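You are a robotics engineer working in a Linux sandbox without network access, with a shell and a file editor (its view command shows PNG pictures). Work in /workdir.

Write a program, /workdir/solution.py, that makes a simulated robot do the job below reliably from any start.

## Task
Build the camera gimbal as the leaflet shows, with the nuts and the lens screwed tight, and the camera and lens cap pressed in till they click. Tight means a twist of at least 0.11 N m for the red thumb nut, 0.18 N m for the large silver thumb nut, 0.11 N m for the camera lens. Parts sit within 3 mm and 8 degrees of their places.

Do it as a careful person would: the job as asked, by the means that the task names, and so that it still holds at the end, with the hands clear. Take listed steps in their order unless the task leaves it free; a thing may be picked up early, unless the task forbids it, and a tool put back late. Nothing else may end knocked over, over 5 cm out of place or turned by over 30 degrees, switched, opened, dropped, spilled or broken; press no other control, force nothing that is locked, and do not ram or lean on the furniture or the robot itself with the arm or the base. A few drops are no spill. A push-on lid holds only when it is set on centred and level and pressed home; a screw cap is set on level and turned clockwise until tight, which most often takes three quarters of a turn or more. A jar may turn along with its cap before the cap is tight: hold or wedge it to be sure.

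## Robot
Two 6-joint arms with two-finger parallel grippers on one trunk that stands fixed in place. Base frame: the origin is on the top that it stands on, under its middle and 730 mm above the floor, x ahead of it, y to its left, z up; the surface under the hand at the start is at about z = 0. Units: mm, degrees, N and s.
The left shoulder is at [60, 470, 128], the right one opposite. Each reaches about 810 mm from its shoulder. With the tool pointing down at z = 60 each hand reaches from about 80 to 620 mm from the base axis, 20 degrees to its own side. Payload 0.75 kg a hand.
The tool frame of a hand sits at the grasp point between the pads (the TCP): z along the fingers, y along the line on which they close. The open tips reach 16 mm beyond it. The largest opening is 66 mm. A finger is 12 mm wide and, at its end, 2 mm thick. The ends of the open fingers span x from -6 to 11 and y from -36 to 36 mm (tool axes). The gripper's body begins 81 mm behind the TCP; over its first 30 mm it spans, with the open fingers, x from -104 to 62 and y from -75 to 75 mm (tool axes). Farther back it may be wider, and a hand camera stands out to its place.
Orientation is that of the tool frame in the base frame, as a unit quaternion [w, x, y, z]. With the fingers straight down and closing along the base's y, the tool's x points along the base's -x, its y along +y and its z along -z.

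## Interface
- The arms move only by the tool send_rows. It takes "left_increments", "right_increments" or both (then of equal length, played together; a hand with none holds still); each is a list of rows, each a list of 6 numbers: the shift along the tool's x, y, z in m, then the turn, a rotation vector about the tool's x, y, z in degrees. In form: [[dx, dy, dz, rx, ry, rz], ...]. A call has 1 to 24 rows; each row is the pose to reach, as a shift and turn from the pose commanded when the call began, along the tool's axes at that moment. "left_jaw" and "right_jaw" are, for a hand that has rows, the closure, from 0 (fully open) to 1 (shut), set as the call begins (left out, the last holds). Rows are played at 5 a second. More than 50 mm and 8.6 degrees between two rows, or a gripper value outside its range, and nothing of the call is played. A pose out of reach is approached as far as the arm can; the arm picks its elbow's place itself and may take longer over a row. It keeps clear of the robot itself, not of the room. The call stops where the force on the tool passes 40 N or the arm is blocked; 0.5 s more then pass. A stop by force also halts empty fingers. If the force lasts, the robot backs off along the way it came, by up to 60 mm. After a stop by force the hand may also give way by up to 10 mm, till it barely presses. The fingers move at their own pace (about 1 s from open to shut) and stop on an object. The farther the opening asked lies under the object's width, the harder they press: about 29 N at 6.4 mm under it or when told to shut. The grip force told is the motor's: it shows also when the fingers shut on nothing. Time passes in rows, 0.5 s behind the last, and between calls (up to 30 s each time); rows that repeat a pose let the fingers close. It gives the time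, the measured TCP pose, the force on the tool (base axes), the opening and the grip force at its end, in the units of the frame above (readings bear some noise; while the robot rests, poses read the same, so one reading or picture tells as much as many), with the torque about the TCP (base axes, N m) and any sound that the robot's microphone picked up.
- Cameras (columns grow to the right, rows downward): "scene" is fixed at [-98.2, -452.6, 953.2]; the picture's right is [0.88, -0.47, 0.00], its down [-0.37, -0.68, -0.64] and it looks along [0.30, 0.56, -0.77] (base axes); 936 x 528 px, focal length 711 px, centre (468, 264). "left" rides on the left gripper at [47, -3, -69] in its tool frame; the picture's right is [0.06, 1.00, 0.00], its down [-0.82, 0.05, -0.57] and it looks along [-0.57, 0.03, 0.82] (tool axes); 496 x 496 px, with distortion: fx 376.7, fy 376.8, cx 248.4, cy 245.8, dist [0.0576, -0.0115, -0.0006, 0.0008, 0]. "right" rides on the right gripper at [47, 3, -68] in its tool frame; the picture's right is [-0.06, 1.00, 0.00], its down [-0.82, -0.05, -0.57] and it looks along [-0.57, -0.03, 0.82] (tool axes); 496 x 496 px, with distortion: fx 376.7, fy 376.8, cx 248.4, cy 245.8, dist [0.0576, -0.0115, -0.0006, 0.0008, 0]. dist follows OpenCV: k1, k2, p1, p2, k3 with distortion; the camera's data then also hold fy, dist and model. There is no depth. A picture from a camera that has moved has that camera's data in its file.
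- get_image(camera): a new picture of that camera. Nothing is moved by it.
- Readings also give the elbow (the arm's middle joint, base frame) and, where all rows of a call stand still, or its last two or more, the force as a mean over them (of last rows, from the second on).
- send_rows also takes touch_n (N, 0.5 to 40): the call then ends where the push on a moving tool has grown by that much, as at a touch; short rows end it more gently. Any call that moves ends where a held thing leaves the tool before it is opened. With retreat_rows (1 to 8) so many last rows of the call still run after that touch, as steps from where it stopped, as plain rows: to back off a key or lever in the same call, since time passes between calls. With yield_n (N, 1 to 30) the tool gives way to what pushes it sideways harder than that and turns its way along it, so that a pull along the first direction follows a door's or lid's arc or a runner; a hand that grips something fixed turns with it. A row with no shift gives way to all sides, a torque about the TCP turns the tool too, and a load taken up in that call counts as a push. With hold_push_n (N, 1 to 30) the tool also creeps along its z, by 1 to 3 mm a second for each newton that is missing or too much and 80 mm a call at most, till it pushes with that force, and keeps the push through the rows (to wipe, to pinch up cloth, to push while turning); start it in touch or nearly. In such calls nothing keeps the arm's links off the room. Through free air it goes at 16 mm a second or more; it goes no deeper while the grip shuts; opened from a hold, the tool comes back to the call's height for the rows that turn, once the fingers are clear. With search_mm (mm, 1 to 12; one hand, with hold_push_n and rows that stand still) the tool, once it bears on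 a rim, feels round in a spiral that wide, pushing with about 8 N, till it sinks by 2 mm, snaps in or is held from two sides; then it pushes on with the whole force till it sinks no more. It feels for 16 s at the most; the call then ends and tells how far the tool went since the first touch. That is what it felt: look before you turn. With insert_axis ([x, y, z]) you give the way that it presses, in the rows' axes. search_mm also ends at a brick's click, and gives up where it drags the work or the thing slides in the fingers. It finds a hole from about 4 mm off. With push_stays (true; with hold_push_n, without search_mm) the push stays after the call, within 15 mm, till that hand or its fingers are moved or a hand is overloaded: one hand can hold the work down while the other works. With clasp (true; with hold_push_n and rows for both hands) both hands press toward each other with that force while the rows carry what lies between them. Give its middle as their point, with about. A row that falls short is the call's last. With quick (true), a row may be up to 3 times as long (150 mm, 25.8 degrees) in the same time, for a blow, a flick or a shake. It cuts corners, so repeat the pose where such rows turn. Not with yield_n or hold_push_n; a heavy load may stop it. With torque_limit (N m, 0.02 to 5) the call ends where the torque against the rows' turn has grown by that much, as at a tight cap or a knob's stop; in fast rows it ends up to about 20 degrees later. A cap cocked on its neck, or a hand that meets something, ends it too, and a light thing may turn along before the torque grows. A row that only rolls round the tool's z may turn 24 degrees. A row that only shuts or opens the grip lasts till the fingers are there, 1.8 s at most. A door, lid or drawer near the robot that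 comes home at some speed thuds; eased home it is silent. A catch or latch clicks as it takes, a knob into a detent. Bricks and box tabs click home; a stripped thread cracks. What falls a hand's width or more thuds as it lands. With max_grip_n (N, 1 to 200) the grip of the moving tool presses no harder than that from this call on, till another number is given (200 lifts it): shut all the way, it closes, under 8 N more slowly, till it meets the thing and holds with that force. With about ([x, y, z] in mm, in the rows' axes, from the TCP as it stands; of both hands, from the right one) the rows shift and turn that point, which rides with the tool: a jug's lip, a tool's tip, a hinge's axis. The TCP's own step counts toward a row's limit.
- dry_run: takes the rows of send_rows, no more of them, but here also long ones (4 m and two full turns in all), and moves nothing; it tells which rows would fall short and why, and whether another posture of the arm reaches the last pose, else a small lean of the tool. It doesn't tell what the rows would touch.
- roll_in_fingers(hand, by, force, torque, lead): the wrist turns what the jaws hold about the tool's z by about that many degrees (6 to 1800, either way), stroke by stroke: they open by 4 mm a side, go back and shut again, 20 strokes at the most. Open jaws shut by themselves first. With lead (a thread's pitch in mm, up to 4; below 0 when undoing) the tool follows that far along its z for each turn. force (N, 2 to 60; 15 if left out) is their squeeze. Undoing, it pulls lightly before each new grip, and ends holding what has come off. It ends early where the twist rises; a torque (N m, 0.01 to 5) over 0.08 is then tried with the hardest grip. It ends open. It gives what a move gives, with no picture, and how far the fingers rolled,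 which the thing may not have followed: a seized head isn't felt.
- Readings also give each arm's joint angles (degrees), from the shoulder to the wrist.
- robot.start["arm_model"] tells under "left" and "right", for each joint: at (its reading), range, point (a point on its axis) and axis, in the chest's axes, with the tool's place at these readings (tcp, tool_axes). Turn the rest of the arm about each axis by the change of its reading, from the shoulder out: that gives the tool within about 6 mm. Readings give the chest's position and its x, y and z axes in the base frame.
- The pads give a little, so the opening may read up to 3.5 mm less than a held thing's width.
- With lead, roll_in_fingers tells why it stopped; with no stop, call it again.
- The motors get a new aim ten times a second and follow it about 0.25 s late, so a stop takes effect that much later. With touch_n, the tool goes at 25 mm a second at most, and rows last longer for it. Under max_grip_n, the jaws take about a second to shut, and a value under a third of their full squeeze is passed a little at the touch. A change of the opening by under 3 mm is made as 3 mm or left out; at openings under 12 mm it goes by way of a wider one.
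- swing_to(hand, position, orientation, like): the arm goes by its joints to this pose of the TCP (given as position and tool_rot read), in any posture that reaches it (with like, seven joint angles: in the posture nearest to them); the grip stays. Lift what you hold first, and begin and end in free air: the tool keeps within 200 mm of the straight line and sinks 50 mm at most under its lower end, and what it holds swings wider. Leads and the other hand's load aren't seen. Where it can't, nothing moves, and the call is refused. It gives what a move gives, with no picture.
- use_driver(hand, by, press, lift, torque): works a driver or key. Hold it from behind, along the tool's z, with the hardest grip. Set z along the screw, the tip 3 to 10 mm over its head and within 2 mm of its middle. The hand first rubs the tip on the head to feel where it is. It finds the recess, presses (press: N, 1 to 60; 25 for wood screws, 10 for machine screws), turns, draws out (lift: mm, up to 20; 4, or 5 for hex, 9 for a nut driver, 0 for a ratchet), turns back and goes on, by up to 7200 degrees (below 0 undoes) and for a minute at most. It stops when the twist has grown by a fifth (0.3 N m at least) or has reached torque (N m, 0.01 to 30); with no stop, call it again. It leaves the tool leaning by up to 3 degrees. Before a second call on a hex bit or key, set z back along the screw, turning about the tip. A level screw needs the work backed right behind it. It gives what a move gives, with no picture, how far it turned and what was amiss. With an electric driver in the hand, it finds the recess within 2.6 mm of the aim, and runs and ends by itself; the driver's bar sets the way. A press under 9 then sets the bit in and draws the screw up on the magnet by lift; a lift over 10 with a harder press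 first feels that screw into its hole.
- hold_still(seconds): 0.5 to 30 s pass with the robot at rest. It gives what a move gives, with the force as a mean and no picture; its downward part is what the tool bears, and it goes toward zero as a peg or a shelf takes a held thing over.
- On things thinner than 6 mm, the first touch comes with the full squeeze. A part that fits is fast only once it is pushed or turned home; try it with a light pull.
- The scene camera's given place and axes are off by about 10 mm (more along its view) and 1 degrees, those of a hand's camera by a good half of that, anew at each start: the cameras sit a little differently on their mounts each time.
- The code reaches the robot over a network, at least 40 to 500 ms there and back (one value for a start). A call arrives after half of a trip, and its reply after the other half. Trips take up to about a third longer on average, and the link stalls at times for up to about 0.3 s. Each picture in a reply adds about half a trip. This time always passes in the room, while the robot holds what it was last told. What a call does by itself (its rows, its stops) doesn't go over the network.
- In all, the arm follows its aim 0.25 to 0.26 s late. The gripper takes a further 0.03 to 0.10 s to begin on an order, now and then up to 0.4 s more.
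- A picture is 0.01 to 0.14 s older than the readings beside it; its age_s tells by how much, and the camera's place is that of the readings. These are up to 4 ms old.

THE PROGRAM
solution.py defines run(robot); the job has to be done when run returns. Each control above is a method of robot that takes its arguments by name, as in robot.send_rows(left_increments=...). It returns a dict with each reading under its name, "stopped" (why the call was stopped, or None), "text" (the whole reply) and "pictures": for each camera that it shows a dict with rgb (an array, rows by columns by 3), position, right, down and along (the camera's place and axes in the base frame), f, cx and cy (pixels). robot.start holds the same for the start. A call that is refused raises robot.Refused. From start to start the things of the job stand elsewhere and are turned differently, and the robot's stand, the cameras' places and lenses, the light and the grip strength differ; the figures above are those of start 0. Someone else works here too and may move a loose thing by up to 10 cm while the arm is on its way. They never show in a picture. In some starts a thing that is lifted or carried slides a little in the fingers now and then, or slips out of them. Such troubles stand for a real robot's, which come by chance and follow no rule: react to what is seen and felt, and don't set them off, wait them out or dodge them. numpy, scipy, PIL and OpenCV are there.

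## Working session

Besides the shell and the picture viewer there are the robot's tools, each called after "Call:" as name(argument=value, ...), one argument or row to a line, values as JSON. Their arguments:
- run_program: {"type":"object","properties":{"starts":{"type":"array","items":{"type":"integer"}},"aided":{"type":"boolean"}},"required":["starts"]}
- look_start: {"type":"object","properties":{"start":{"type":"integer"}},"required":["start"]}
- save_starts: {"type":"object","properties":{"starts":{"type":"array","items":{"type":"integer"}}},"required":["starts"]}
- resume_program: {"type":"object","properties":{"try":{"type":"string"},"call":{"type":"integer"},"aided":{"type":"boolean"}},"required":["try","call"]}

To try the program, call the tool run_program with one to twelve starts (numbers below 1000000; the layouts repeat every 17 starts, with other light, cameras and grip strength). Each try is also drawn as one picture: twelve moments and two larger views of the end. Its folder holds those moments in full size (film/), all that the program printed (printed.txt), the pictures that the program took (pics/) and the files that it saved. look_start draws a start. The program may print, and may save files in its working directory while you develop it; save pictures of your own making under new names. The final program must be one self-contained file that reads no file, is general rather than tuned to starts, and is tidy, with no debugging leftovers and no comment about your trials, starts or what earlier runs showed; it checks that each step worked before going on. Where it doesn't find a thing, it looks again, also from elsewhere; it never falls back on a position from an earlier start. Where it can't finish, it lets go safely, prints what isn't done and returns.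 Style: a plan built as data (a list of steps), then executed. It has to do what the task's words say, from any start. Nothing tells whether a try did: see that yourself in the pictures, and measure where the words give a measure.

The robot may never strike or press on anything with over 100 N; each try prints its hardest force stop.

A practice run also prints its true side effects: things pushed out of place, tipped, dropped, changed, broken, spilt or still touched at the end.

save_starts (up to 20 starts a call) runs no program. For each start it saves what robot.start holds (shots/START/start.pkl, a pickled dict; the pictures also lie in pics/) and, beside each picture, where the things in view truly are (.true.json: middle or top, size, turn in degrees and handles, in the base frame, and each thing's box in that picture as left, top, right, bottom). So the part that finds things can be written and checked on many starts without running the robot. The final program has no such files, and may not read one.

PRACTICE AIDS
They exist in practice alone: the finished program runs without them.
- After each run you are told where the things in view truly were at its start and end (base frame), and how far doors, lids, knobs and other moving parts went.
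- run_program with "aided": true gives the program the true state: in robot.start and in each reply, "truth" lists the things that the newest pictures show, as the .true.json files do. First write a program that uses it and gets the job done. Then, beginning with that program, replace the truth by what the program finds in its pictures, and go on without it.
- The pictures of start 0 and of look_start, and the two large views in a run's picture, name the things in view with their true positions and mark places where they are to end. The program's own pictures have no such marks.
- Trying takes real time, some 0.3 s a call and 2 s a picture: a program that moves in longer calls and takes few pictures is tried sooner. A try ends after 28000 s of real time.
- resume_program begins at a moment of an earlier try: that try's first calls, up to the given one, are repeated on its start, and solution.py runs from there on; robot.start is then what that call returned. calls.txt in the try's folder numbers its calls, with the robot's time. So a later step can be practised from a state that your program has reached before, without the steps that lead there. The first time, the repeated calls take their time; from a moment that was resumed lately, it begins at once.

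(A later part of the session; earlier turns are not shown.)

```bash
cd /workdir; wc -l src/*.py dev/dbg.py; cat dev/mk.sh; cat src/00_head.py src/10_geom.py src/20_shapes.py
```

```text
   15 src/00_head.py
  108 src/10_geom.py
  177 src/20_shapes.py
  217 src/30_vision.py
  213 src/40_arm.py
  144 src/50_bench.py
  248 src/60_survey.py
  200 src/70_handling.py
  163 src/80_mounting.py
   29 src/90_plan.py
   94 dev/dbg.py
 1608 total
#!/bin/bash
# usage: dev/mk.sh extra dev files...   (no arguments: the final program)
cd /workdir; cat src/*.py "$@" > solution.py; python3 -m py_compile solution.py
"""Builds the camera gimbal of the leaflet."""

import copy
import itertools
import math
from collections import namedtuple
from functools import cached_property

import cv2
import numpy as np
from scipy.ndimage import binary_erosion, binary_opening, distance_transform_edt, gaussian_filter1d
from scipy.optimize import least_squares
from scipy.spatial import ConvexHull
from scipy.spatial.transform import Rotation

# ---------------------------------------------------------------- geometry
# Millimetres and degrees throughout; a pose is a 4x4 matrix.

def turn(vector):
    """Rotation matrix of a rotation vector."""
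    return cv2.Rodrigues(np.radians(np.asarray(vector, float)))[0]


def turn_vector(rotation):
    return Rotation.from_matrix(rotation).as_rotvec(degrees=True)


def rot_y(angle):
    c, s = math.cos(math.radians(angle)), math.sin(math.radians(angle))
    return np.array([[c, 0, s], [0, 1, 0], [-s, 0, c]])


def rot_z(angle):
    c, s = math.cos(math.radians(angle)), math.sin(math.radians(angle))
    return np.array([[c, -s, 0], [s, c, 0], [0, 0, 1]])


def pose(position=(0, 0, 0), rotation=np.eye(3)):
    result = np.eye(4)
    result[:3, :3], result[:3, 3] = rotation, position
    return result


def inverse(frame):
    return pose(-frame[:3, :3].T @ frame[:3, 3], frame[:3, :3].T)


def apply(frame, points):
    return np.asarray(points, float) @ frame[:3, :3].T + frame[:3, 3]


def nudge(step):
    """Pose of a shift followed by a rotation vector."""
    return pose(step[:3], turn(step[3:]))


def difference(a, b):
    """The step that leads from pose a to pose b, along a's axes."""
    between = inverse(a) @ b
    return np.r_[between[:3, 3], turn_vector(between[:3, :3])]


def raised(frame, height):
    return pose((0, 0, height)) @ frame


def yaw_of(frame):
    return math.degrees(math.atan2(frame[1, 0], frame[0, 0]))


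def standing(frame):
    return pose((*frame[:2, 3], 0), rot_z(yaw_of(frame)))


def tilt_of(frame):
    return math.degrees(math.acos(min(1.0, abs(frame[2, 2]))))


def wrap(angle, period=360.0):
    return (angle + period / 2) % period - period / 2


def nearest_rotation(matrix):
    u, _, v = np.linalg.svd(matrix)
    return u @ v


def tool_rotation(yaw, lean=0.0):
    """Fingers down, the hand camera looking toward yaw; lean swings the tips that way too."""
    return rot_z(yaw) @ rot_y(180 - lean)


# ---------------------------------------------------------------- kinematics

UPPER_ARM = np.array([60.0, 0.0, 300.0])
FOREARM = 300.0
HAND = 199.8


def forward(joints, shoulder):
    upper = rot_z(joints[0]) @ rot_y(joints[1])
    fore = upper @ rot_y(joints[2])
    tool = fore @ rot_z(joints[3]) @ rot_y(joints[4]) @ rot_z(joints[5])
    return pose(shoulder + upper @ UPPER_ARM + FOREARM * fore[:, 2] + HAND * tool[:, 2], tool)


def wrist_of(tool):
    return tool[:3, 3] - HAND * tool[:3, 2]


def joints_for(tool, shoulder):
    """Elbow-up joint angles of a tool pose; a stretched arm where it is out of reach."""
    wrist = wrist_of(tool) - shoulder
    span, upper = np.linalg.norm(wrist), np.linalg.norm(UPPER_ARM)
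    crank = math.atan2(UPPER_ARM[0], UPPER_ARM[2])
    at_shoulder = math.acos(min(1.0, (upper**2 + span**2 - FOREARM**2) / (2 * upper * span)))
    at_elbow = math.acos(max(-1.0, (upper**2 + FOREARM**2 - span**2) / (2 * upper * FOREARM)))
    arm = np.degrees([math.atan2(wrist[1], wrist[0]),
                      math.atan2(math.hypot(*wrist[:2]), wrist[2]) - at_shoulder - crank,
                      math.pi - at_elbow + crank])
    rest = (rot_z(arm[0]) @ rot_y(arm[1] + arm[2])).T @ tool[:3, :3]
    return np.r_[arm, np.degrees([math.atan2(rest[1, 2], rest[0, 2]), math.acos(min(1.0, rest[2, 2])),
                                  math.atan2(rest[2, 1], -rest[2, 0])])]


# ---------------------------------------------------------------- shapes

BOTH = (1, -1)


class Solid:
    """A convex body: its corners, its face planes and samples along its edges."""

    def __init__(self, corners, spacing=2.0):
        hull = ConvexHull(corners)
        self.corners = corners[hull.vertices]
        self.planes = np.unique(hull.equations.round(6), axis=0)
        face, k = np.nonzero(hull.neighbors > np.arange(len(hull.neighbors))[:, None])
        sides = np.stack([hull.equations[face], hull.equations[hull.neighbors[face, k]]], axis=1)
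        bend = (sides[:, 0, :3] * sides[:, 1, :3]).sum(axis=1)
        start = corners[hull.simplices[face, (k + 1) % 3]]
        along = corners[hull.simplices[face, (k + 2) % 3]] - start
        length = np.linalg.norm(along, axis=1)
        counts = np.maximum(1, np.round(length / spacing)).astype(int) * ((bend < 0.9999) & (length > 0.3))
        edge = np.repeat(np.arange(len(counts)), counts)
        share = np.concatenate([(np.arange(n) + 0.5) / n for n in counts if n])
        self.samples = start[edge] + share[:, None] * along[edge]
        self.tangents = along[edge] / length[edge, None]
        self.sides, self.sharp = sides[edge], bend[edge] < 0.6

    def moved(self, frame):
        other, back = copy.copy(self), inverse(frame)
        other.corners, other.samples = apply(frame, self.corners), apply(frame, self.samples)
        other.tangents = self.tangents @ frame[:3, :3].T
        other.planes, other.sides = self.planes @ back, self.sides @ back
        return other

    def outline(self, eye):
        """Which edge samples lie on the silhouette or on a crease that faces the eye."""
        front = self.sides[..., :3] @ eye + self.sides[..., 3] > 0
        return (front[:, 0] != front[:, 1]) | (front[:, 0] & self.sharp)

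    def distance(self, points):
        """How far points lie outside, at least."""
        return (points @ self.planes[:, :3].T + self.planes[:, 3]).max(axis=1)

    def hides(self, points, eye, margin):
        near = points @ self.planes[:, :3].T + self.planes[:, 3] - margin
        far = self.planes[:, :3] @ eye + self.planes[:, 3] - margin
        with np.errstate(divide="ignore", invalid="ignore"):
            crossing = near / (near - far)
        enters = np.where(far < near, crossing, 0).max(axis=1).clip(0, None)
        return enters < np.where(far > near, crossing, 1).min(axis=1).clip(None, 1)


def moved(solids, frame):
    return [solid.moved(frame) for solid in solids]


def corners_of(x, y, z):
    return np.array(list(itertools.product(x, y, z)), float)


def box(x, y, z):
    return Solid(corners_of(x, y, z))


def plate(x, y, z):
    """A box so thin that its creases can't be told from its silhouette."""
    solid = box(x, y, z)
    solid.sharp[:] = False
    return solid


def lathe(profile, at=(0, 0), facets=32):
    """A round body from its (radius, height) profile."""
    angles = np.arange(facets) * 2 * np.pi / facets
    return Solid(np.array([(at[0] + radius * math.cos(a), at[1] + radius * math.sin(a), z)
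                           for radius, z in profile for a in angles]))


def disc(radius, z, at=(0, 0)):
    """A hole or a glass, as it shows in a top face."""
    return lathe([(radius, z), (radius, z + 0.02)], at, 20)


def ring(radius, height, bore):
    return [lathe([(radius, 0), (radius, height)]), disc(bore, height)]


def damper(height, belt, bore):
    return [lathe([(7.55, 0), (9.2, belt), (9.2, height - belt), (7.55, height)]), disc(bore, height)]


# Where the fingertips take a part: their middle, the width between them and the hand's
# yaws (None: any), all in the part's frame, and the squeeze in N.
Grip = namedtuple("Grip", "tips width yaws force")


class Kind:
    """A kind of part, standing on its foot at the origin.

    tint is its mean colour against the mat's, period the turn about z after which it looks the
    same (0: round), and face what of it stands out from the mat, if the rest is a mirror.
    """

    def __init__(self, name, tint, period, grips, solids, face=None):
        self.name, self.tint, self.period, self.grips, self.solids = name, tint, period, grips, solids
        self.face = face or solids
        self.hull = Solid(np.concatenate([solid.corners for solid in solids]))
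        self.height, self.radius = self.hull.corners[:, 2].max(), np.hypot(*self.hull.corners[:, :2].T).max()
        points = np.concatenate([solid.samples for solid in solids])
        self.cloud = points[np.unique(np.round(points / 4), axis=0, return_index=True)[1]]


STUDS = [(46 * a, 36 * b) for a in BOTH for b in BOTH]
DIAGONAL = math.degrees(math.atan2(36, 46))


def stud(at, foot):
    return lathe([(2.5, foot), (2.5, 46.4), (2, 47)], at, 12)


BASE = Kind("mounting plate", (0.26, 0.18, -0.7), 180,
            [Grip((x, y, 20), 5, [DIAGONAL * np.sign(x * y) + 90 * s for s in BOTH], 29) for x, y in STUDS],
            [plate((-62, 62), (-50, 50), (0, 6))] + [stud(at, 6) for at in STUDS])
BLUE = Kind("blue damper", (-0.35, 0.62, -0.75), 0, [Grip((0, 0, 3), 18.4, None, 14)], damper(16, 5, 3.2))
WHITE = Kind("white damper", (0.28, 0.07, 0), 0, [Grip((0, 0, 2.5), 18.4, None, 14)], damper(12, 3.5, 3))
FLOAT = Kind("floating plate", (0.3, 0.15, -0.95), 180, [Grip((0, 0, 12), 15, [90, 270], 29)],
             [plate((-56, 56), (-46, 46), (0, 3)), lathe([(7.5, 3), (7.5, 23)]), box((-5, 5), (-5, 5), (23, 29)),
              lathe([(4, 29), (4, 39), (3, 40)], facets=16)] + [disc(3.1, 3, at) for at in STUDS])
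RED = Kind("red thumb nut", (1.05, 0, -0.95), 0, [Grip((0, 0, 2.5), 20, None, 29)], ring(10, 12, 2.8))
MOTOR = Kind("pan motor", (0.48, -0.66, -0.35), 0, [Grip((0, 0, 6), 42, None, 29)], ring(21, 20, 7.8))
YOKE = Kind("yoke", (0.12, 0.33, -0.75), 180, [Grip((43 * a, 0, 34), 10, [90, 270], 29) for a in BOTH],
            [box((-48, 48), (-14, 14), (0, 6)), box((-5.3, 5.3), (-5.3, 5.3), (6, 6.02))]
            + [box((38 * a, 48 * a), (-14, 14), (6, 50)) for a in BOTH]
            + [box((38 * a, 48 * a), (8.5 * b, 14 * b), (50, 66)) for a in BOTH for b in BOTH])
SILVER = Kind("silver thumb nut", (0.26, 0.13, -0.05), 0, [Grip((0, 0, 2.5), 26, None, 29)], ring(13, 13, 4.3),
              [lathe([(13, 10), (13, 13)])])
CAMERA = Kind("camera", (0.28, 0.12, -0.25), 180, [Grip((0, 0, 18), 44, [0, 180], 29)],
              [Solid(np.r_[corners_of((-28, 28), (-20.5, 20.5), (1.5, 36.5)),
                           corners_of((-26.5, 26.5), (-22, 22), (1.5, 36.5)),
                           corners_of((-26.5, 26.5), (-20.5, 20.5), (0, 38))]),
               lathe([(12, 38), (12, 42.8), (10.8, 44)]), disc(9.3, 44)]
              + [box((28 * a, 48 * a), (-8, 8), (20, 36)) for a in BOTH])
LENS = Kind("lens", (0.18, 0.18, -1.15), 0, [Grip((0, 0, 11), 36, None, 29)], ring(18, 30, 14.7))
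CAP = Kind("lens cap", (0.82, -0.55, -0.3), 0, [Grip((0, 0, 2.5), 42.8, None, 25)], [lathe([(21.4, 0), (21.4, 10)])])
KIT = {BASE: 1, BLUE: 4, FLOAT: 1, WHITE: 4, RED: 4, MOTOR: 1, YOKE: 1, SILVER: 1, CAMERA: 1, LENS: 1, CAP: 1}

# The hand, in the tool frame.
TIPS = np.array([3.1, 0.0, 16.1])
FULL_OPENING = 66.0
FINGER = np.array([[-1.8, 0, 16.1], [8.1, 0, 16.1], [8.1, 1.7, 16.1], [-1.8, 1.7, 16.1],
                   [-33.4, 8.7, -70], [25, 8.7, -70], [25, 40, -70], [-33.4, 40, -70]])
FINGERS = [Solid(FINGER * [1, side, 1]) for side in BOTH]
FINGER_EDGES = np.array([[[-18.7, 4.65, -30], [-1.8, 0, 16.1]], [[-1.8, 0, 16.1], [8.1, 0, 16.1]],
                         [[8.1, 1.7, 16.1], [14.2, 15.6, -15]]])
HOUSING = [box((-104, 62), (-75, 75), (-200, -81)), box((28, 75), (-26, 26), (-110, -55))]


def fingers(opening):
    return [finger.moved(pose((0, side * opening / 2, 0))) for finger, side in zip(FINGERS, BOTH)]


class Part:
    """A part and where it is."""

    def __init__(self, kind, frame):
        self.kind, self.frame = kind, frame

    @property
    def middle(self):
        return apply(self.frame, (0, 0, self.kind.height / 2))

    def solids(self):
        return moved(self.kind.solids, self.frame)

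    def overlaps(self, other):
        return any(a.kind.hull.distance(apply(inverse(a.frame), [b.middle * [1, 1, 0.2]]))[0] < 3
                   for a, b in ((self, other), (other, self)))
```

```bash
cd /workdir; cat src/30_vision.py src/40_arm.py
```

```text
# ---------------------------------------------------------------- pictures

def chroma(rgb):
    """Log red and log blue against green, which shadows leave alone, and log green."""
    light = np.log(cv2.GaussianBlur(rgb.astype(np.float32), (0, 0), 0.7) + 6)
    return light[..., 0] - light[..., 1], light[..., 2] - light[..., 1], light[..., 1]


def mat_colour(pictures):
    """The commonest hue among the well-lit pixels."""
    rgb = np.concatenate([picture[::4, ::4] for picture in pictures])
    red, blue, green = chroma(rgb)
    lit = green > np.percentile(green, 40)
    counts, reds, blues = np.histogram2d(red[lit], blue[lit], bins=50, range=[[-1.5, 0.5], [-1, 1]])
    i, j = np.unravel_index(cv2.GaussianBlur(counts, (0, 0), 1.0).argmax(), counts.shape)
    return np.median(rgb[lit & (abs(red - reds[i] - 0.02) < 0.12) & (abs(blue - blues[j] - 0.02) < 0.12)], axis=0)


def grown(mask, reach):
    return cv2.dilate(mask.astype(np.uint8), np.ones((2 * reach + 1,) * 2, np.uint8)) > 0


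class View:
    """An undistorted picture of a hand camera, with the arm's state when it was taken."""

    def __init__(self, arm, picture):
        self.arm, self.joints, self.opening = arm, arm.joints, arm.opening
        self.load = moved(arm.held.kind.solids, arm.tool @ arm.hold) if arm.held else []
        self.focal = np.array([picture["f"], picture["fy"]])
        self.centre = np.array([picture["cx"], picture["cy"]])
        lens = np.array([[self.focal[0], 0, self.centre[0]], [0, self.focal[1], self.centre[1]], [0, 0, 1]])
        self.size = np.array(picture["rgb"].shape[1::-1])
        maps = cv2.initUndistortRectifyMap(lens, np.array(picture["dist"], float), None, lens,
                                           tuple(map(int, self.size)), cv2.CV_32FC1)
        self.rgb = cv2.remap(np.asarray(picture["rgb"], np.uint8), *maps, cv2.INTER_CUBIC,
                             borderMode=cv2.BORDER_REPLICATE)
        self.valid = (maps[0] > 2) & (maps[0] < self.size[0] - 3) & (maps[1] > 2) & (maps[1] < self.size[1] - 3)
        self.locate()

    def locate(self):
        """Places the camera by the arm's present calibration."""
        self.tool = self.arm.tool_at(self.joints)
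        self.camera = self.tool @ self.arm.mount
        self.eye = self.camera[:3, 3]

    def project(self, points):
        local = (points - self.eye) @ self.camera[:3, :3]
        return self.centre + self.focal * local[..., :2] / np.maximum(local[..., 2:], 1.0)

    def on_level(self, pixels, height):
        """Where the rays of pixels meet a level plane."""
        pixels = np.asarray(pixels, float)
        rays = np.concatenate([(pixels - self.centre) / self.focal, np.ones_like(pixels[..., :1])], axis=-1)
        rays = rays @ self.camera[:3, :3].T
        return self.eye + rays * (height - self.eye[2]) / np.minimum(rays[..., 2:], -1e-3)

    def lookup(self, image, pixels):
        """An image's values at pixels; nothing beyond the picture."""
        u, v = np.moveaxis(np.round(pixels).clip(0, self.size - 1).astype(int), -1, 0)
        return image[v, u] * self.valid[v, u]

    def fingers(self):
        return moved(fingers(self.opening), self.tool)

    def silhouette(self, solids, frame=np.eye(4)):
        mask = np.zeros(self.valid.shape, np.uint8)
        for solid in solids:
            points = apply(frame, solid.samples)
            points = points[(points - self.eye) @ self.camera[:3, 2] > 5]
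            if len(points) > 2:
                outline = cv2.convexHull(np.round(self.project(points) * 8).astype(np.int32))
                cv2.fillConvexPoly(mask, outline, 1, shift=3)
        return mask.astype(bool)

    def free(self, blockers=()):
        """The pixels that neither the fingers nor the blockers cover."""
        return self.valid & ~grown(self.silhouette(self.fingers() + list(blockers)), 4)

    @cached_property
    def tints(self):
        """The picture's chroma against the mat's."""
        mat = np.log(self.arm.mat + 6)
        red, blue, green = chroma(self.rgb)
        return np.dstack([red - (mat[0] - mat[1]), blue - (mat[2] - mat[1]), green - mat[1]]).astype(np.float32)

    @cached_property
    def bare(self):
        """The pixels that show the mat."""
        red, blue, green = np.moveaxis(self.tints, 2, 0)
        bare = (red < 0.14) & (blue < 0.2) & (blue > -0.3)
        lit = bare & (green > -0.8)
        return bare & (green > (np.median(green[lit]) if lit.any() else 0) - 0.8)

    @cached_property
    def contrast(self):
        """Colour channels in which a shadow on the mat makes only a weak edge."""
        hue = self.arm.mat / np.linalg.norm(self.arm.mat)
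        light = self.rgb @ hue
        return np.dstack([self.rgb - light[..., None] * hue, 0.2 * light]).astype(np.float32)

    @cached_property
    def grain(self):
        """For each pixel, the doubled direction of its edge as a complex number, up to 1 for a clear edge."""
        smooth = cv2.GaussianBlur(self.contrast, (0, 0), 1.0)
        slope = cv2.Sobel(smooth, -1, 1, 0, scale=1 / 8) + 1j * cv2.Sobel(smooth, -1, 0, 1, scale=1 / 8)
        doubled = (slope**2).sum(axis=2) / ((abs(slope)**2).sum(axis=2) + 1.5)
        return cv2.GaussianBlur(doubled.real, (0, 0), 1.0) + 1j * cv2.GaussianBlur(doubled.imag, (0, 0), 1.0)

    def forget(self):
        for name in ("tints", "contrast", "grain"):
            self.__dict__.pop(name, None)

    def normals(self, points, tangents):
        along = self.project(points + 0.1 * tangents) - self.project(points)
        return along[..., ::-1] * [1, -1] / np.maximum(np.linalg.norm(along, axis=-1, keepdims=True), 1e-9)

    def agreement(self, points, tangents):
        """For each edge sample, how clearly the picture shows an edge there that runs its way."""
        normals = self.normals(points, tangents)
        return (self.lookup(self.grain, self.project(points)) * (normals[..., 0] - 1j * normals[..., 1])**2).real

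    def edges(self, pixels, normals, span):
        """How far along its normal the nearest clear edge lies from each pixel, and its strength."""
        steps = np.arange(-span - 2, span + 2.01, 0.5)
        across = np.array([-1.5, -0.5, 0.5, 1.5])[:, None] * (normals[:, None, None, ::-1] * [-1, 1])
        probes = pixels[:, None, None] + steps[:, None, None] * normals[:, None, None] + across
        probes = probes.reshape(len(pixels), -1, 2).astype(np.float32)
        profile = cv2.remap(self.contrast, probes, None, cv2.INTER_LINEAR, borderMode=cv2.BORDER_REPLICATE)
        profile = profile.reshape(len(pixels), len(steps), 4, -1).mean(axis=2)
        slope = 2 * np.linalg.norm(gaussian_filter1d(profile, 1.5, axis=1, order=1, mode="nearest"), axis=2)
        before, at, after, steps = slope[:, :-2], slope[:, 1:-1], slope[:, 2:], steps[1:-1]
        peaks = (at > before) & (at >= after) & (abs(steps) <= span)
        merit = peaks * (np.minimum(at, 6) * np.exp(-(steps / span)**2) + 0.01 * at)
        best = np.arange(len(pixels)), merit.argmax(axis=1)
        bulge = np.minimum(before[best] - 2 * at[best] + after[best], -1e-6)
        return steps[best[1]] + (0.25 * (before[best] - after[best]) / bulge).clip(-0.5, 0.5), at[best] * peaks[best]

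    def outline(self, solids, blockers):
        """The edge samples of solids that this view can show, and their tangents."""
        chosen = [solid.outline(self.eye) for solid in solids]
        points = np.concatenate([solid.samples[c] for solid, c in zip(solids, chosen)])
        tangents = np.concatenate([solid.tangents[c] for solid, c in zip(solids, chosen)])
        owner = np.repeat(np.arange(len(solids)), [c.sum() for c in chosen])
        shown = self.lookup(self.valid, self.project(points))
        for index, solid in enumerate(solids + blockers):
            tested = shown & (owner != index)
            shown[tested] = ~solid.hides(points[tested], self.eye, -0.05 if index < len(solids) else 0.8)
        return points[shown], tangents[shown]


# ---------------------------------------------------------------- fitting shapes to pictures

Fit = namedtuple("Fit", "frame quality samples")
GOOD_FIT = 0.4


def grid(*axes):
    """All steps over the given (span, pitch) of each of the six axes; 0 for an axis that stays."""
    values = [np.linspace(-axis[0], axis[0], 2 * math.ceil(axis[0] / axis[1]) + 1) if axis else [0] for axis in axes]
    return np.array(list(itertools.product(*values)))


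def best_step(view, points, tangents, pivot, steps):
    """Of the steps about a pivot, the one that lays most edge samples on edges, as a motion."""
    few = slice(None, None, len(points) // 160 + 1)
    points, tangents = apply(inverse(pivot), points[few]), tangents[few] @ pivot[:3, :3]
    scores = []
    for some in np.array_split(steps, len(steps) // 500 + 1):
        turns = (pivot[:3, :3] @ Rotation.from_rotvec(some[:, 3:], degrees=True).as_matrix()).transpose(0, 2, 1)
        scores.append(view.agreement(points @ turns + apply(pivot, some[:, :3])[:, None], tangents @ turns).mean(axis=1))
    doubt = ((steps / np.maximum(abs(steps).max(axis=0), 1e-9))**2).sum(axis=1)
    return pivot @ nudge(steps[np.argmax(np.concatenate(scores) * (1 - 0.05 * doubt))]) @ inverse(pivot)


def align(view, outline_at, pivot, spread, steps=None):
    """The motion that lays an outline on the picture's edges.

    outline_at gives the edge samples for a motion. spread is the motion's expected size along
    and about the pivot's axes, and steps are the motions to try first.
    """
    motion = np.eye(4)
    points, tangents = outline_at(motion)
    if steps is not None and len(points) >= 8:
        motion = best_step(view, points, tangents, pivot, steps)
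    step, weights = difference(pivot, motion @ pivot), 1 / np.maximum(spread, 1e-3)**2
    for span in (5, 3, 2, 2):
        points, tangents = outline_at(motion)
        if len(points) < 8:
            return Fit(motion, 0.0, 0)
        pixels, normals = view.project(points), view.normals(points, tangents)
        offsets, strength = view.edges(pixels, normals, span)
        local = apply(inverse(motion @ pivot), points)
        slopes = np.stack([((view.project(apply(pivot @ nudge(step + 0.05 * unit), local)) - pixels) * normals).sum(axis=1)
                           for unit in np.eye(6)], axis=1) / 0.05
        change = np.zeros(6)
        for _ in range(5):
            trust = (strength > 0.8) * np.minimum(1, strength / 3) / (1 + ((offsets - slopes @ change) * 3 / span)**2)
            change = np.linalg.solve(slopes.T * trust @ slopes + np.diag(weights), slopes.T * trust @ offsets - weights * step)
        step = step + change
        motion = pivot @ nudge(step) @ inverse(pivot)
    points, tangents = outline_at(motion)
    return Fit(motion, view.agreement(points, tangents).mean() if len(points) >= 8 else 0.0, len(points))


def fit(view, solids, frame, spread, steps=None, blockers=(), pivot=None, focus=None):
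    """Where the picture shows solids that are expected at frame; only their edges inside focus count."""
    blockers = view.fingers() + list(blockers)

    def outline_at(motion):
        points, tangents = view.outline(moved(solids, motion @ frame), blockers)
        inside = slice(None) if focus is None else focus.moved(motion @ frame).distance(points) < 0
        return points[inside], tangents[inside]

    found = align(view, outline_at, frame if pivot is None else pivot, np.array(spread, float), steps)
    return found._replace(frame=found.frame @ frame)


# ---------------------------------------------------------------- the arms

LOWEST_JOINTS = np.array([-165, -60, 24, -60, 10, -165])
HIGHEST_JOINTS = np.array([165, 62, 160, 60, 118, 165])
FARTHEST_INWARD = 73.5
ROW_UNITS = np.array([1e-3, 1e-3, 1e-3, 1, 1, 1])
STIFFNESS = 4900.0  # N mm per degree, at shoulder and elbow


class Setback(Exception):
    """Something did not go as it should; the step can be tried again."""


class Arm:
    """One arm: its readings, its calibration, and moves that allow for its soft, sticky joints.

    errors holds the joints' zero offsets, the shoulder's shift, the camera's shift and turn, and
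    the shoulder's tilt.
    """

    def __init__(self, robot, side):
        start = robot.start
        self.robot, self.side, self.sign = robot, side, 1 if side == "left" else -1
        self.shoulder = np.array([60.0, 470.0 * self.sign, 0.0]) + start["chest position"]
        picture = start["pictures"][side]
        axes = np.array([picture["right"], picture["down"], picture["along"]]).T
        self.camera_turn = nearest_rotation(np.array(start["arm_model"][side]["tool_axes"]) @ axes)
        self.set_errors(np.zeros(17))
        self.mat = None
        self.held = self.hold = None
        self.read(start)
        self.aim, self.way = self.joints, np.zeros(6)

    def read(self, reply):
        w, x, y, z = reply[self.side + "_tool_rot"]
        told = pose(reply[self.side + "_position"], Rotation.from_quat([x, y, z, w]).as_matrix())
        self.joints, self.opening = joints_for(told, self.shoulder), reply[self.side + "_width"]
        self.push = reply.get(self.side + "_mean force", reply[self.side + "_force"])[2]
        self.twist = reply[self.side + "_moment"][2]
        return reply

    def set_errors(self, errors):
        self.errors = errors.copy()
        self.stand = pose(self.shoulder + errors[6:9], turn((*errors[15:], 0)))
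        self.mount = pose(np.array([47, -3 * self.sign, -68.5]) + errors[9:12], self.camera_turn @ turn(errors[12:15]))

    def tool_at(self, joints):
        return self.stand @ forward(joints + self.errors[:6], 0)

    @property
    def tool(self):
        return self.tool_at(self.joints)

    def joints_to(self, tool):
        return joints_for(inverse(self.stand) @ tool, 0) - self.errors[:6]

    def allows(self, joints, slack=0):
        """Whether the joints are well within their ranges and the hand is not folded against its own stand."""
        return (np.all((joints > LOWEST_JOINTS - slack) & (joints < HIGHEST_JOINTS + slack))
                and -self.sign * joints[0] < FARTHEST_INWARD + slack / 2
                and self.bearing(forward(joints, self.shoulder)[:3, 3])[0] > 120 + min(60, 0.9 * abs(joints[5])) - slack)

    def can_follow(self, path):
        """Asks the robot whether it could take its joints along a path."""
        origin = forward(self.aim, self.shoulder)
        rows = [difference(origin, forward(joints + self.lead(joints), self.shoulder)) * ROW_UNITS
                for joints in path[::-(len(path) // 24 + 1)][::-1]]
        try:
            return "fall short" not in self.robot.dry_run(**{self.side + "_increments": np.array(rows).tolist()})["text"]
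        except self.robot.Refused:
            return False

    def bearing(self, point):
        """Distance and direction of a point from the shoulder, seen from above."""
        x, y = np.asarray(point)[:2] - self.shoulder[:2]
        return math.hypot(x, y), math.degrees(math.atan2(y, x))

    def look(self):
        return View(self, self.robot.get_image(camera=self.side)["pictures"][self.side])

    def lead(self, joints):
        """How far the aim must lie beyond the joints, against gravity and against friction."""
        reach = self.bearing(forward(joints, self.shoulder)[:3, 3])[0]
        sag = np.array([0, 0.05 - 0.003 * reach, -0.3, 0, 0, 0])
        return sag + self.way * [0.12, 0.45 + 0.0012 * reach, 0.35, 0.17, 0.22, 0.12]

    def send(self, rows, opening=None, **options):
        """One call of rows (mm and degrees, along the commanded tool's axes)."""
        options[self.side + "_increments"] = (np.array(rows, float) * ROW_UNITS).tolist()
        if opening is not None:
            options[self.side + "_jaw"] = float(np.clip(1 - opening / FULL_OPENING, 0, 1))
        reply = self.read(self.robot.send_rows(**options))
        if reply["stopped"]:
            self.aim, self.way = self.joints, np.zeros(6)
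        else:
            self.aim = joints_for(forward(self.aim, self.shoulder) @ nudge(np.array(rows[-1], float)), self.shoulder)
        return reply

    def follow(self, path, **options):
        """Takes the joints along a path; tells why it was stopped, if it was."""
        aims, last, last_aim = [], self.joints, self.aim
        for joints in path:
            self.way = np.where(abs(joints - last) > 0.03, np.sign(joints - last), self.way)
            aim = joints + self.lead(joints)
            step = difference(forward(last_aim, self.shoulder), forward(aim, self.shoulder))
            count = int(max(np.linalg.norm(step[:3]) / 45, np.linalg.norm(step[3:]) / 8)) + 1
            aims += list(np.linspace(last_aim, aim, count + 1)[1:])
            last, last_aim = joints, aim
        aims.append(last_aim)
        for first in range(0, len(aims), 24):
            reply = self.aim_at(aims[first:first + 24], **options)
            if reply["stopped"]:
                return reply["stopped"]
        return None

    def line_to(self, tool, pace=12.0):
        """The joints' path on which the tool goes straight to a pose."""
        start = self.tool
        step = difference(start, tool)
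        count = int(max(np.linalg.norm(step[:3]) / pace, np.linalg.norm(step[3:]) / 6)) + 1
        return [self.joints_to(start @ nudge(step * k / count)) for k in range(1, count + 1)]

    def slide(self, tool, pace=12.0, **options):
        return self.follow(self.line_to(tool, pace), **options)

    def settle(self, tool, point=TIPS, within=0.45, tries=10):
        """Corrects the joints until, left to rest, they put a point of the tool where that pose has it."""
        goal, trim = self.joints_to(tool), np.zeros(6)
        for attempt in range(tries):
            target = self.joints + self.correction(goal, point)
            self.way = np.where(abs(target - self.joints) > 0.03, np.sign(target - self.joints), 0)
            beyond = target + self.lead(target) + trim * abs(self.way)
            self.way = np.zeros(6)
            self.aim_at([beyond] * 3 + [target + self.lead(target)] * 2)
            trim = (trim + 0.6 * (target - self.joints)).clip(-1.5, 1.5)
            miss = apply(self.tool, point) - apply(tool, point)
            tilt = np.linalg.norm(difference(self.tool, tool)[3:])
            if np.hypot(*miss[:2]) < within * (1 + attempt / tries) and abs(miss[2]) < 1 and tilt < 0.8:
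                break
        return miss

    def correction(self, goal, point):
        """Far joints go to the goal; waist and elbow, the finest, make up for those that are near enough."""
        change = np.where(abs(goal - self.joints) > [0, 0.14, 0, 0.4, 0.4, 0.4], goal - self.joints, 0)
        change[[0, 2]] = 0
        place = apply(self.tool_at(self.joints + change), point)[:2]
        levers = np.array([apply(self.tool_at(self.joints + change + unit), point)[:2] - place for unit in np.eye(6)[[0, 2]]])
        needed = np.linalg.lstsq(levers.T, apply(self.tool_at(goal), point)[:2] - place, rcond=None)[0]
        change[[0, 2]] = np.where(abs(needed) * np.linalg.norm(levers, axis=1) > 0.25, needed, 0)
        return change

    def lever(self, joints):
        """How far the tool sinks for a radian of the shoulder and of the elbow."""
        sunk = [self.tool_at(joints)[2, 3] - self.tool_at(joints + 0.1 * unit)[2, 3] for unit in np.eye(6)[1:3]]
        return np.array([0, *sunk, 0, 0, 0]) / math.radians(0.1)

    def shoulder_step(self, joints, depth):
        return np.array([0, math.degrees(depth / self.lever(joints)[1]), 0, 0, 0, 0])

    def aim_at(self, aims, **options):
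        origin = forward(self.aim, self.shoulder)
        return self.send([difference(origin, forward(aim, self.shoulder)) for aim in aims], **options)

    def dip(self, depth):
        """Lowers the tool by the shoulder alone, while the other joints rest; gives how far it went."""
        before, self.way = self.tool[2, 3], np.array([0, 1, 0, 0, 0, 0])
        edge = self.joints + self.lead(self.joints)
        self.aim_at(edge + np.outer([0, 0.33, 0.67, 1, 1], self.shoulder_step(self.joints, depth)))
        return before - self.tool[2, 3]

    def bear_down(self, force):
        """Presses straight down with about that force, or sinks some millimetres where nothing resists."""
        self.way = np.array([0, 1, 0, 0, 0, 0])
        beyond = np.outer([0.33, 0.67, 1, 1, 1], force * self.lever(self.joints) / STIFFNESS)
        return self.aim_at(self.joints + self.lead(self.joints) + beyond)

    def set_jaws(self, opening, force=200):
        return self.send([np.zeros(6)] * 2, opening, max_grip_n=force)

    def feel_down(self, force):
        """Sinks until something bears that force; tells whether anything did."""
        for _ in range(8):
            before = self.tool[2, 3]
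            self.bear_down(force)
            if before - self.tool[2, 3] < 0.4 and self.push > 0.3 * force:
                return True
        return False

    def relax(self):
        """Stops pushing and twisting."""
        self.way = np.zeros(6)
        self.aim_at([self.joints + self.lead(self.joints)] * 2)

    def wiggle(self, radius=0.8):
        """Stirs the wrist in a small spiral."""
        turns = np.arange(1, 23) / 22
        circle = radius * np.minimum(1, 0.35 + turns) * np.exp(6j * np.pi * turns)
        self.aim_at([self.aim + [0, 0, 0, c.real, c.imag, 0] for c in circle] + [self.aim] * 2)

    def spin(self, roll, wait=0, **options):
        """Turns the last joint alone, after some rows of waiting."""
        rolls = np.linspace(self.aim[5], roll, int(abs(roll - self.aim[5]) / 23) + 2)
        return self.aim_at([[*self.aim[:5], angle] for angle in [*[rolls[0]] * wait, *rolls[1:], roll]], **options)

    def rebase(self):
        """In free air: makes the aim known again."""
        self.way = np.zeros(6)
        self.aim = self.joints + self.lead(self.joints)
        told = forward(self.aim, self.shoulder)
        x, y, z, w = Rotation.from_matrix(told[:3, :3]).as_quat().tolist()
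        self.read(self.robot.swing_to(hand=self.side, position=told[:3, 3].tolist(), orientation=[w, x, y, z]))
```

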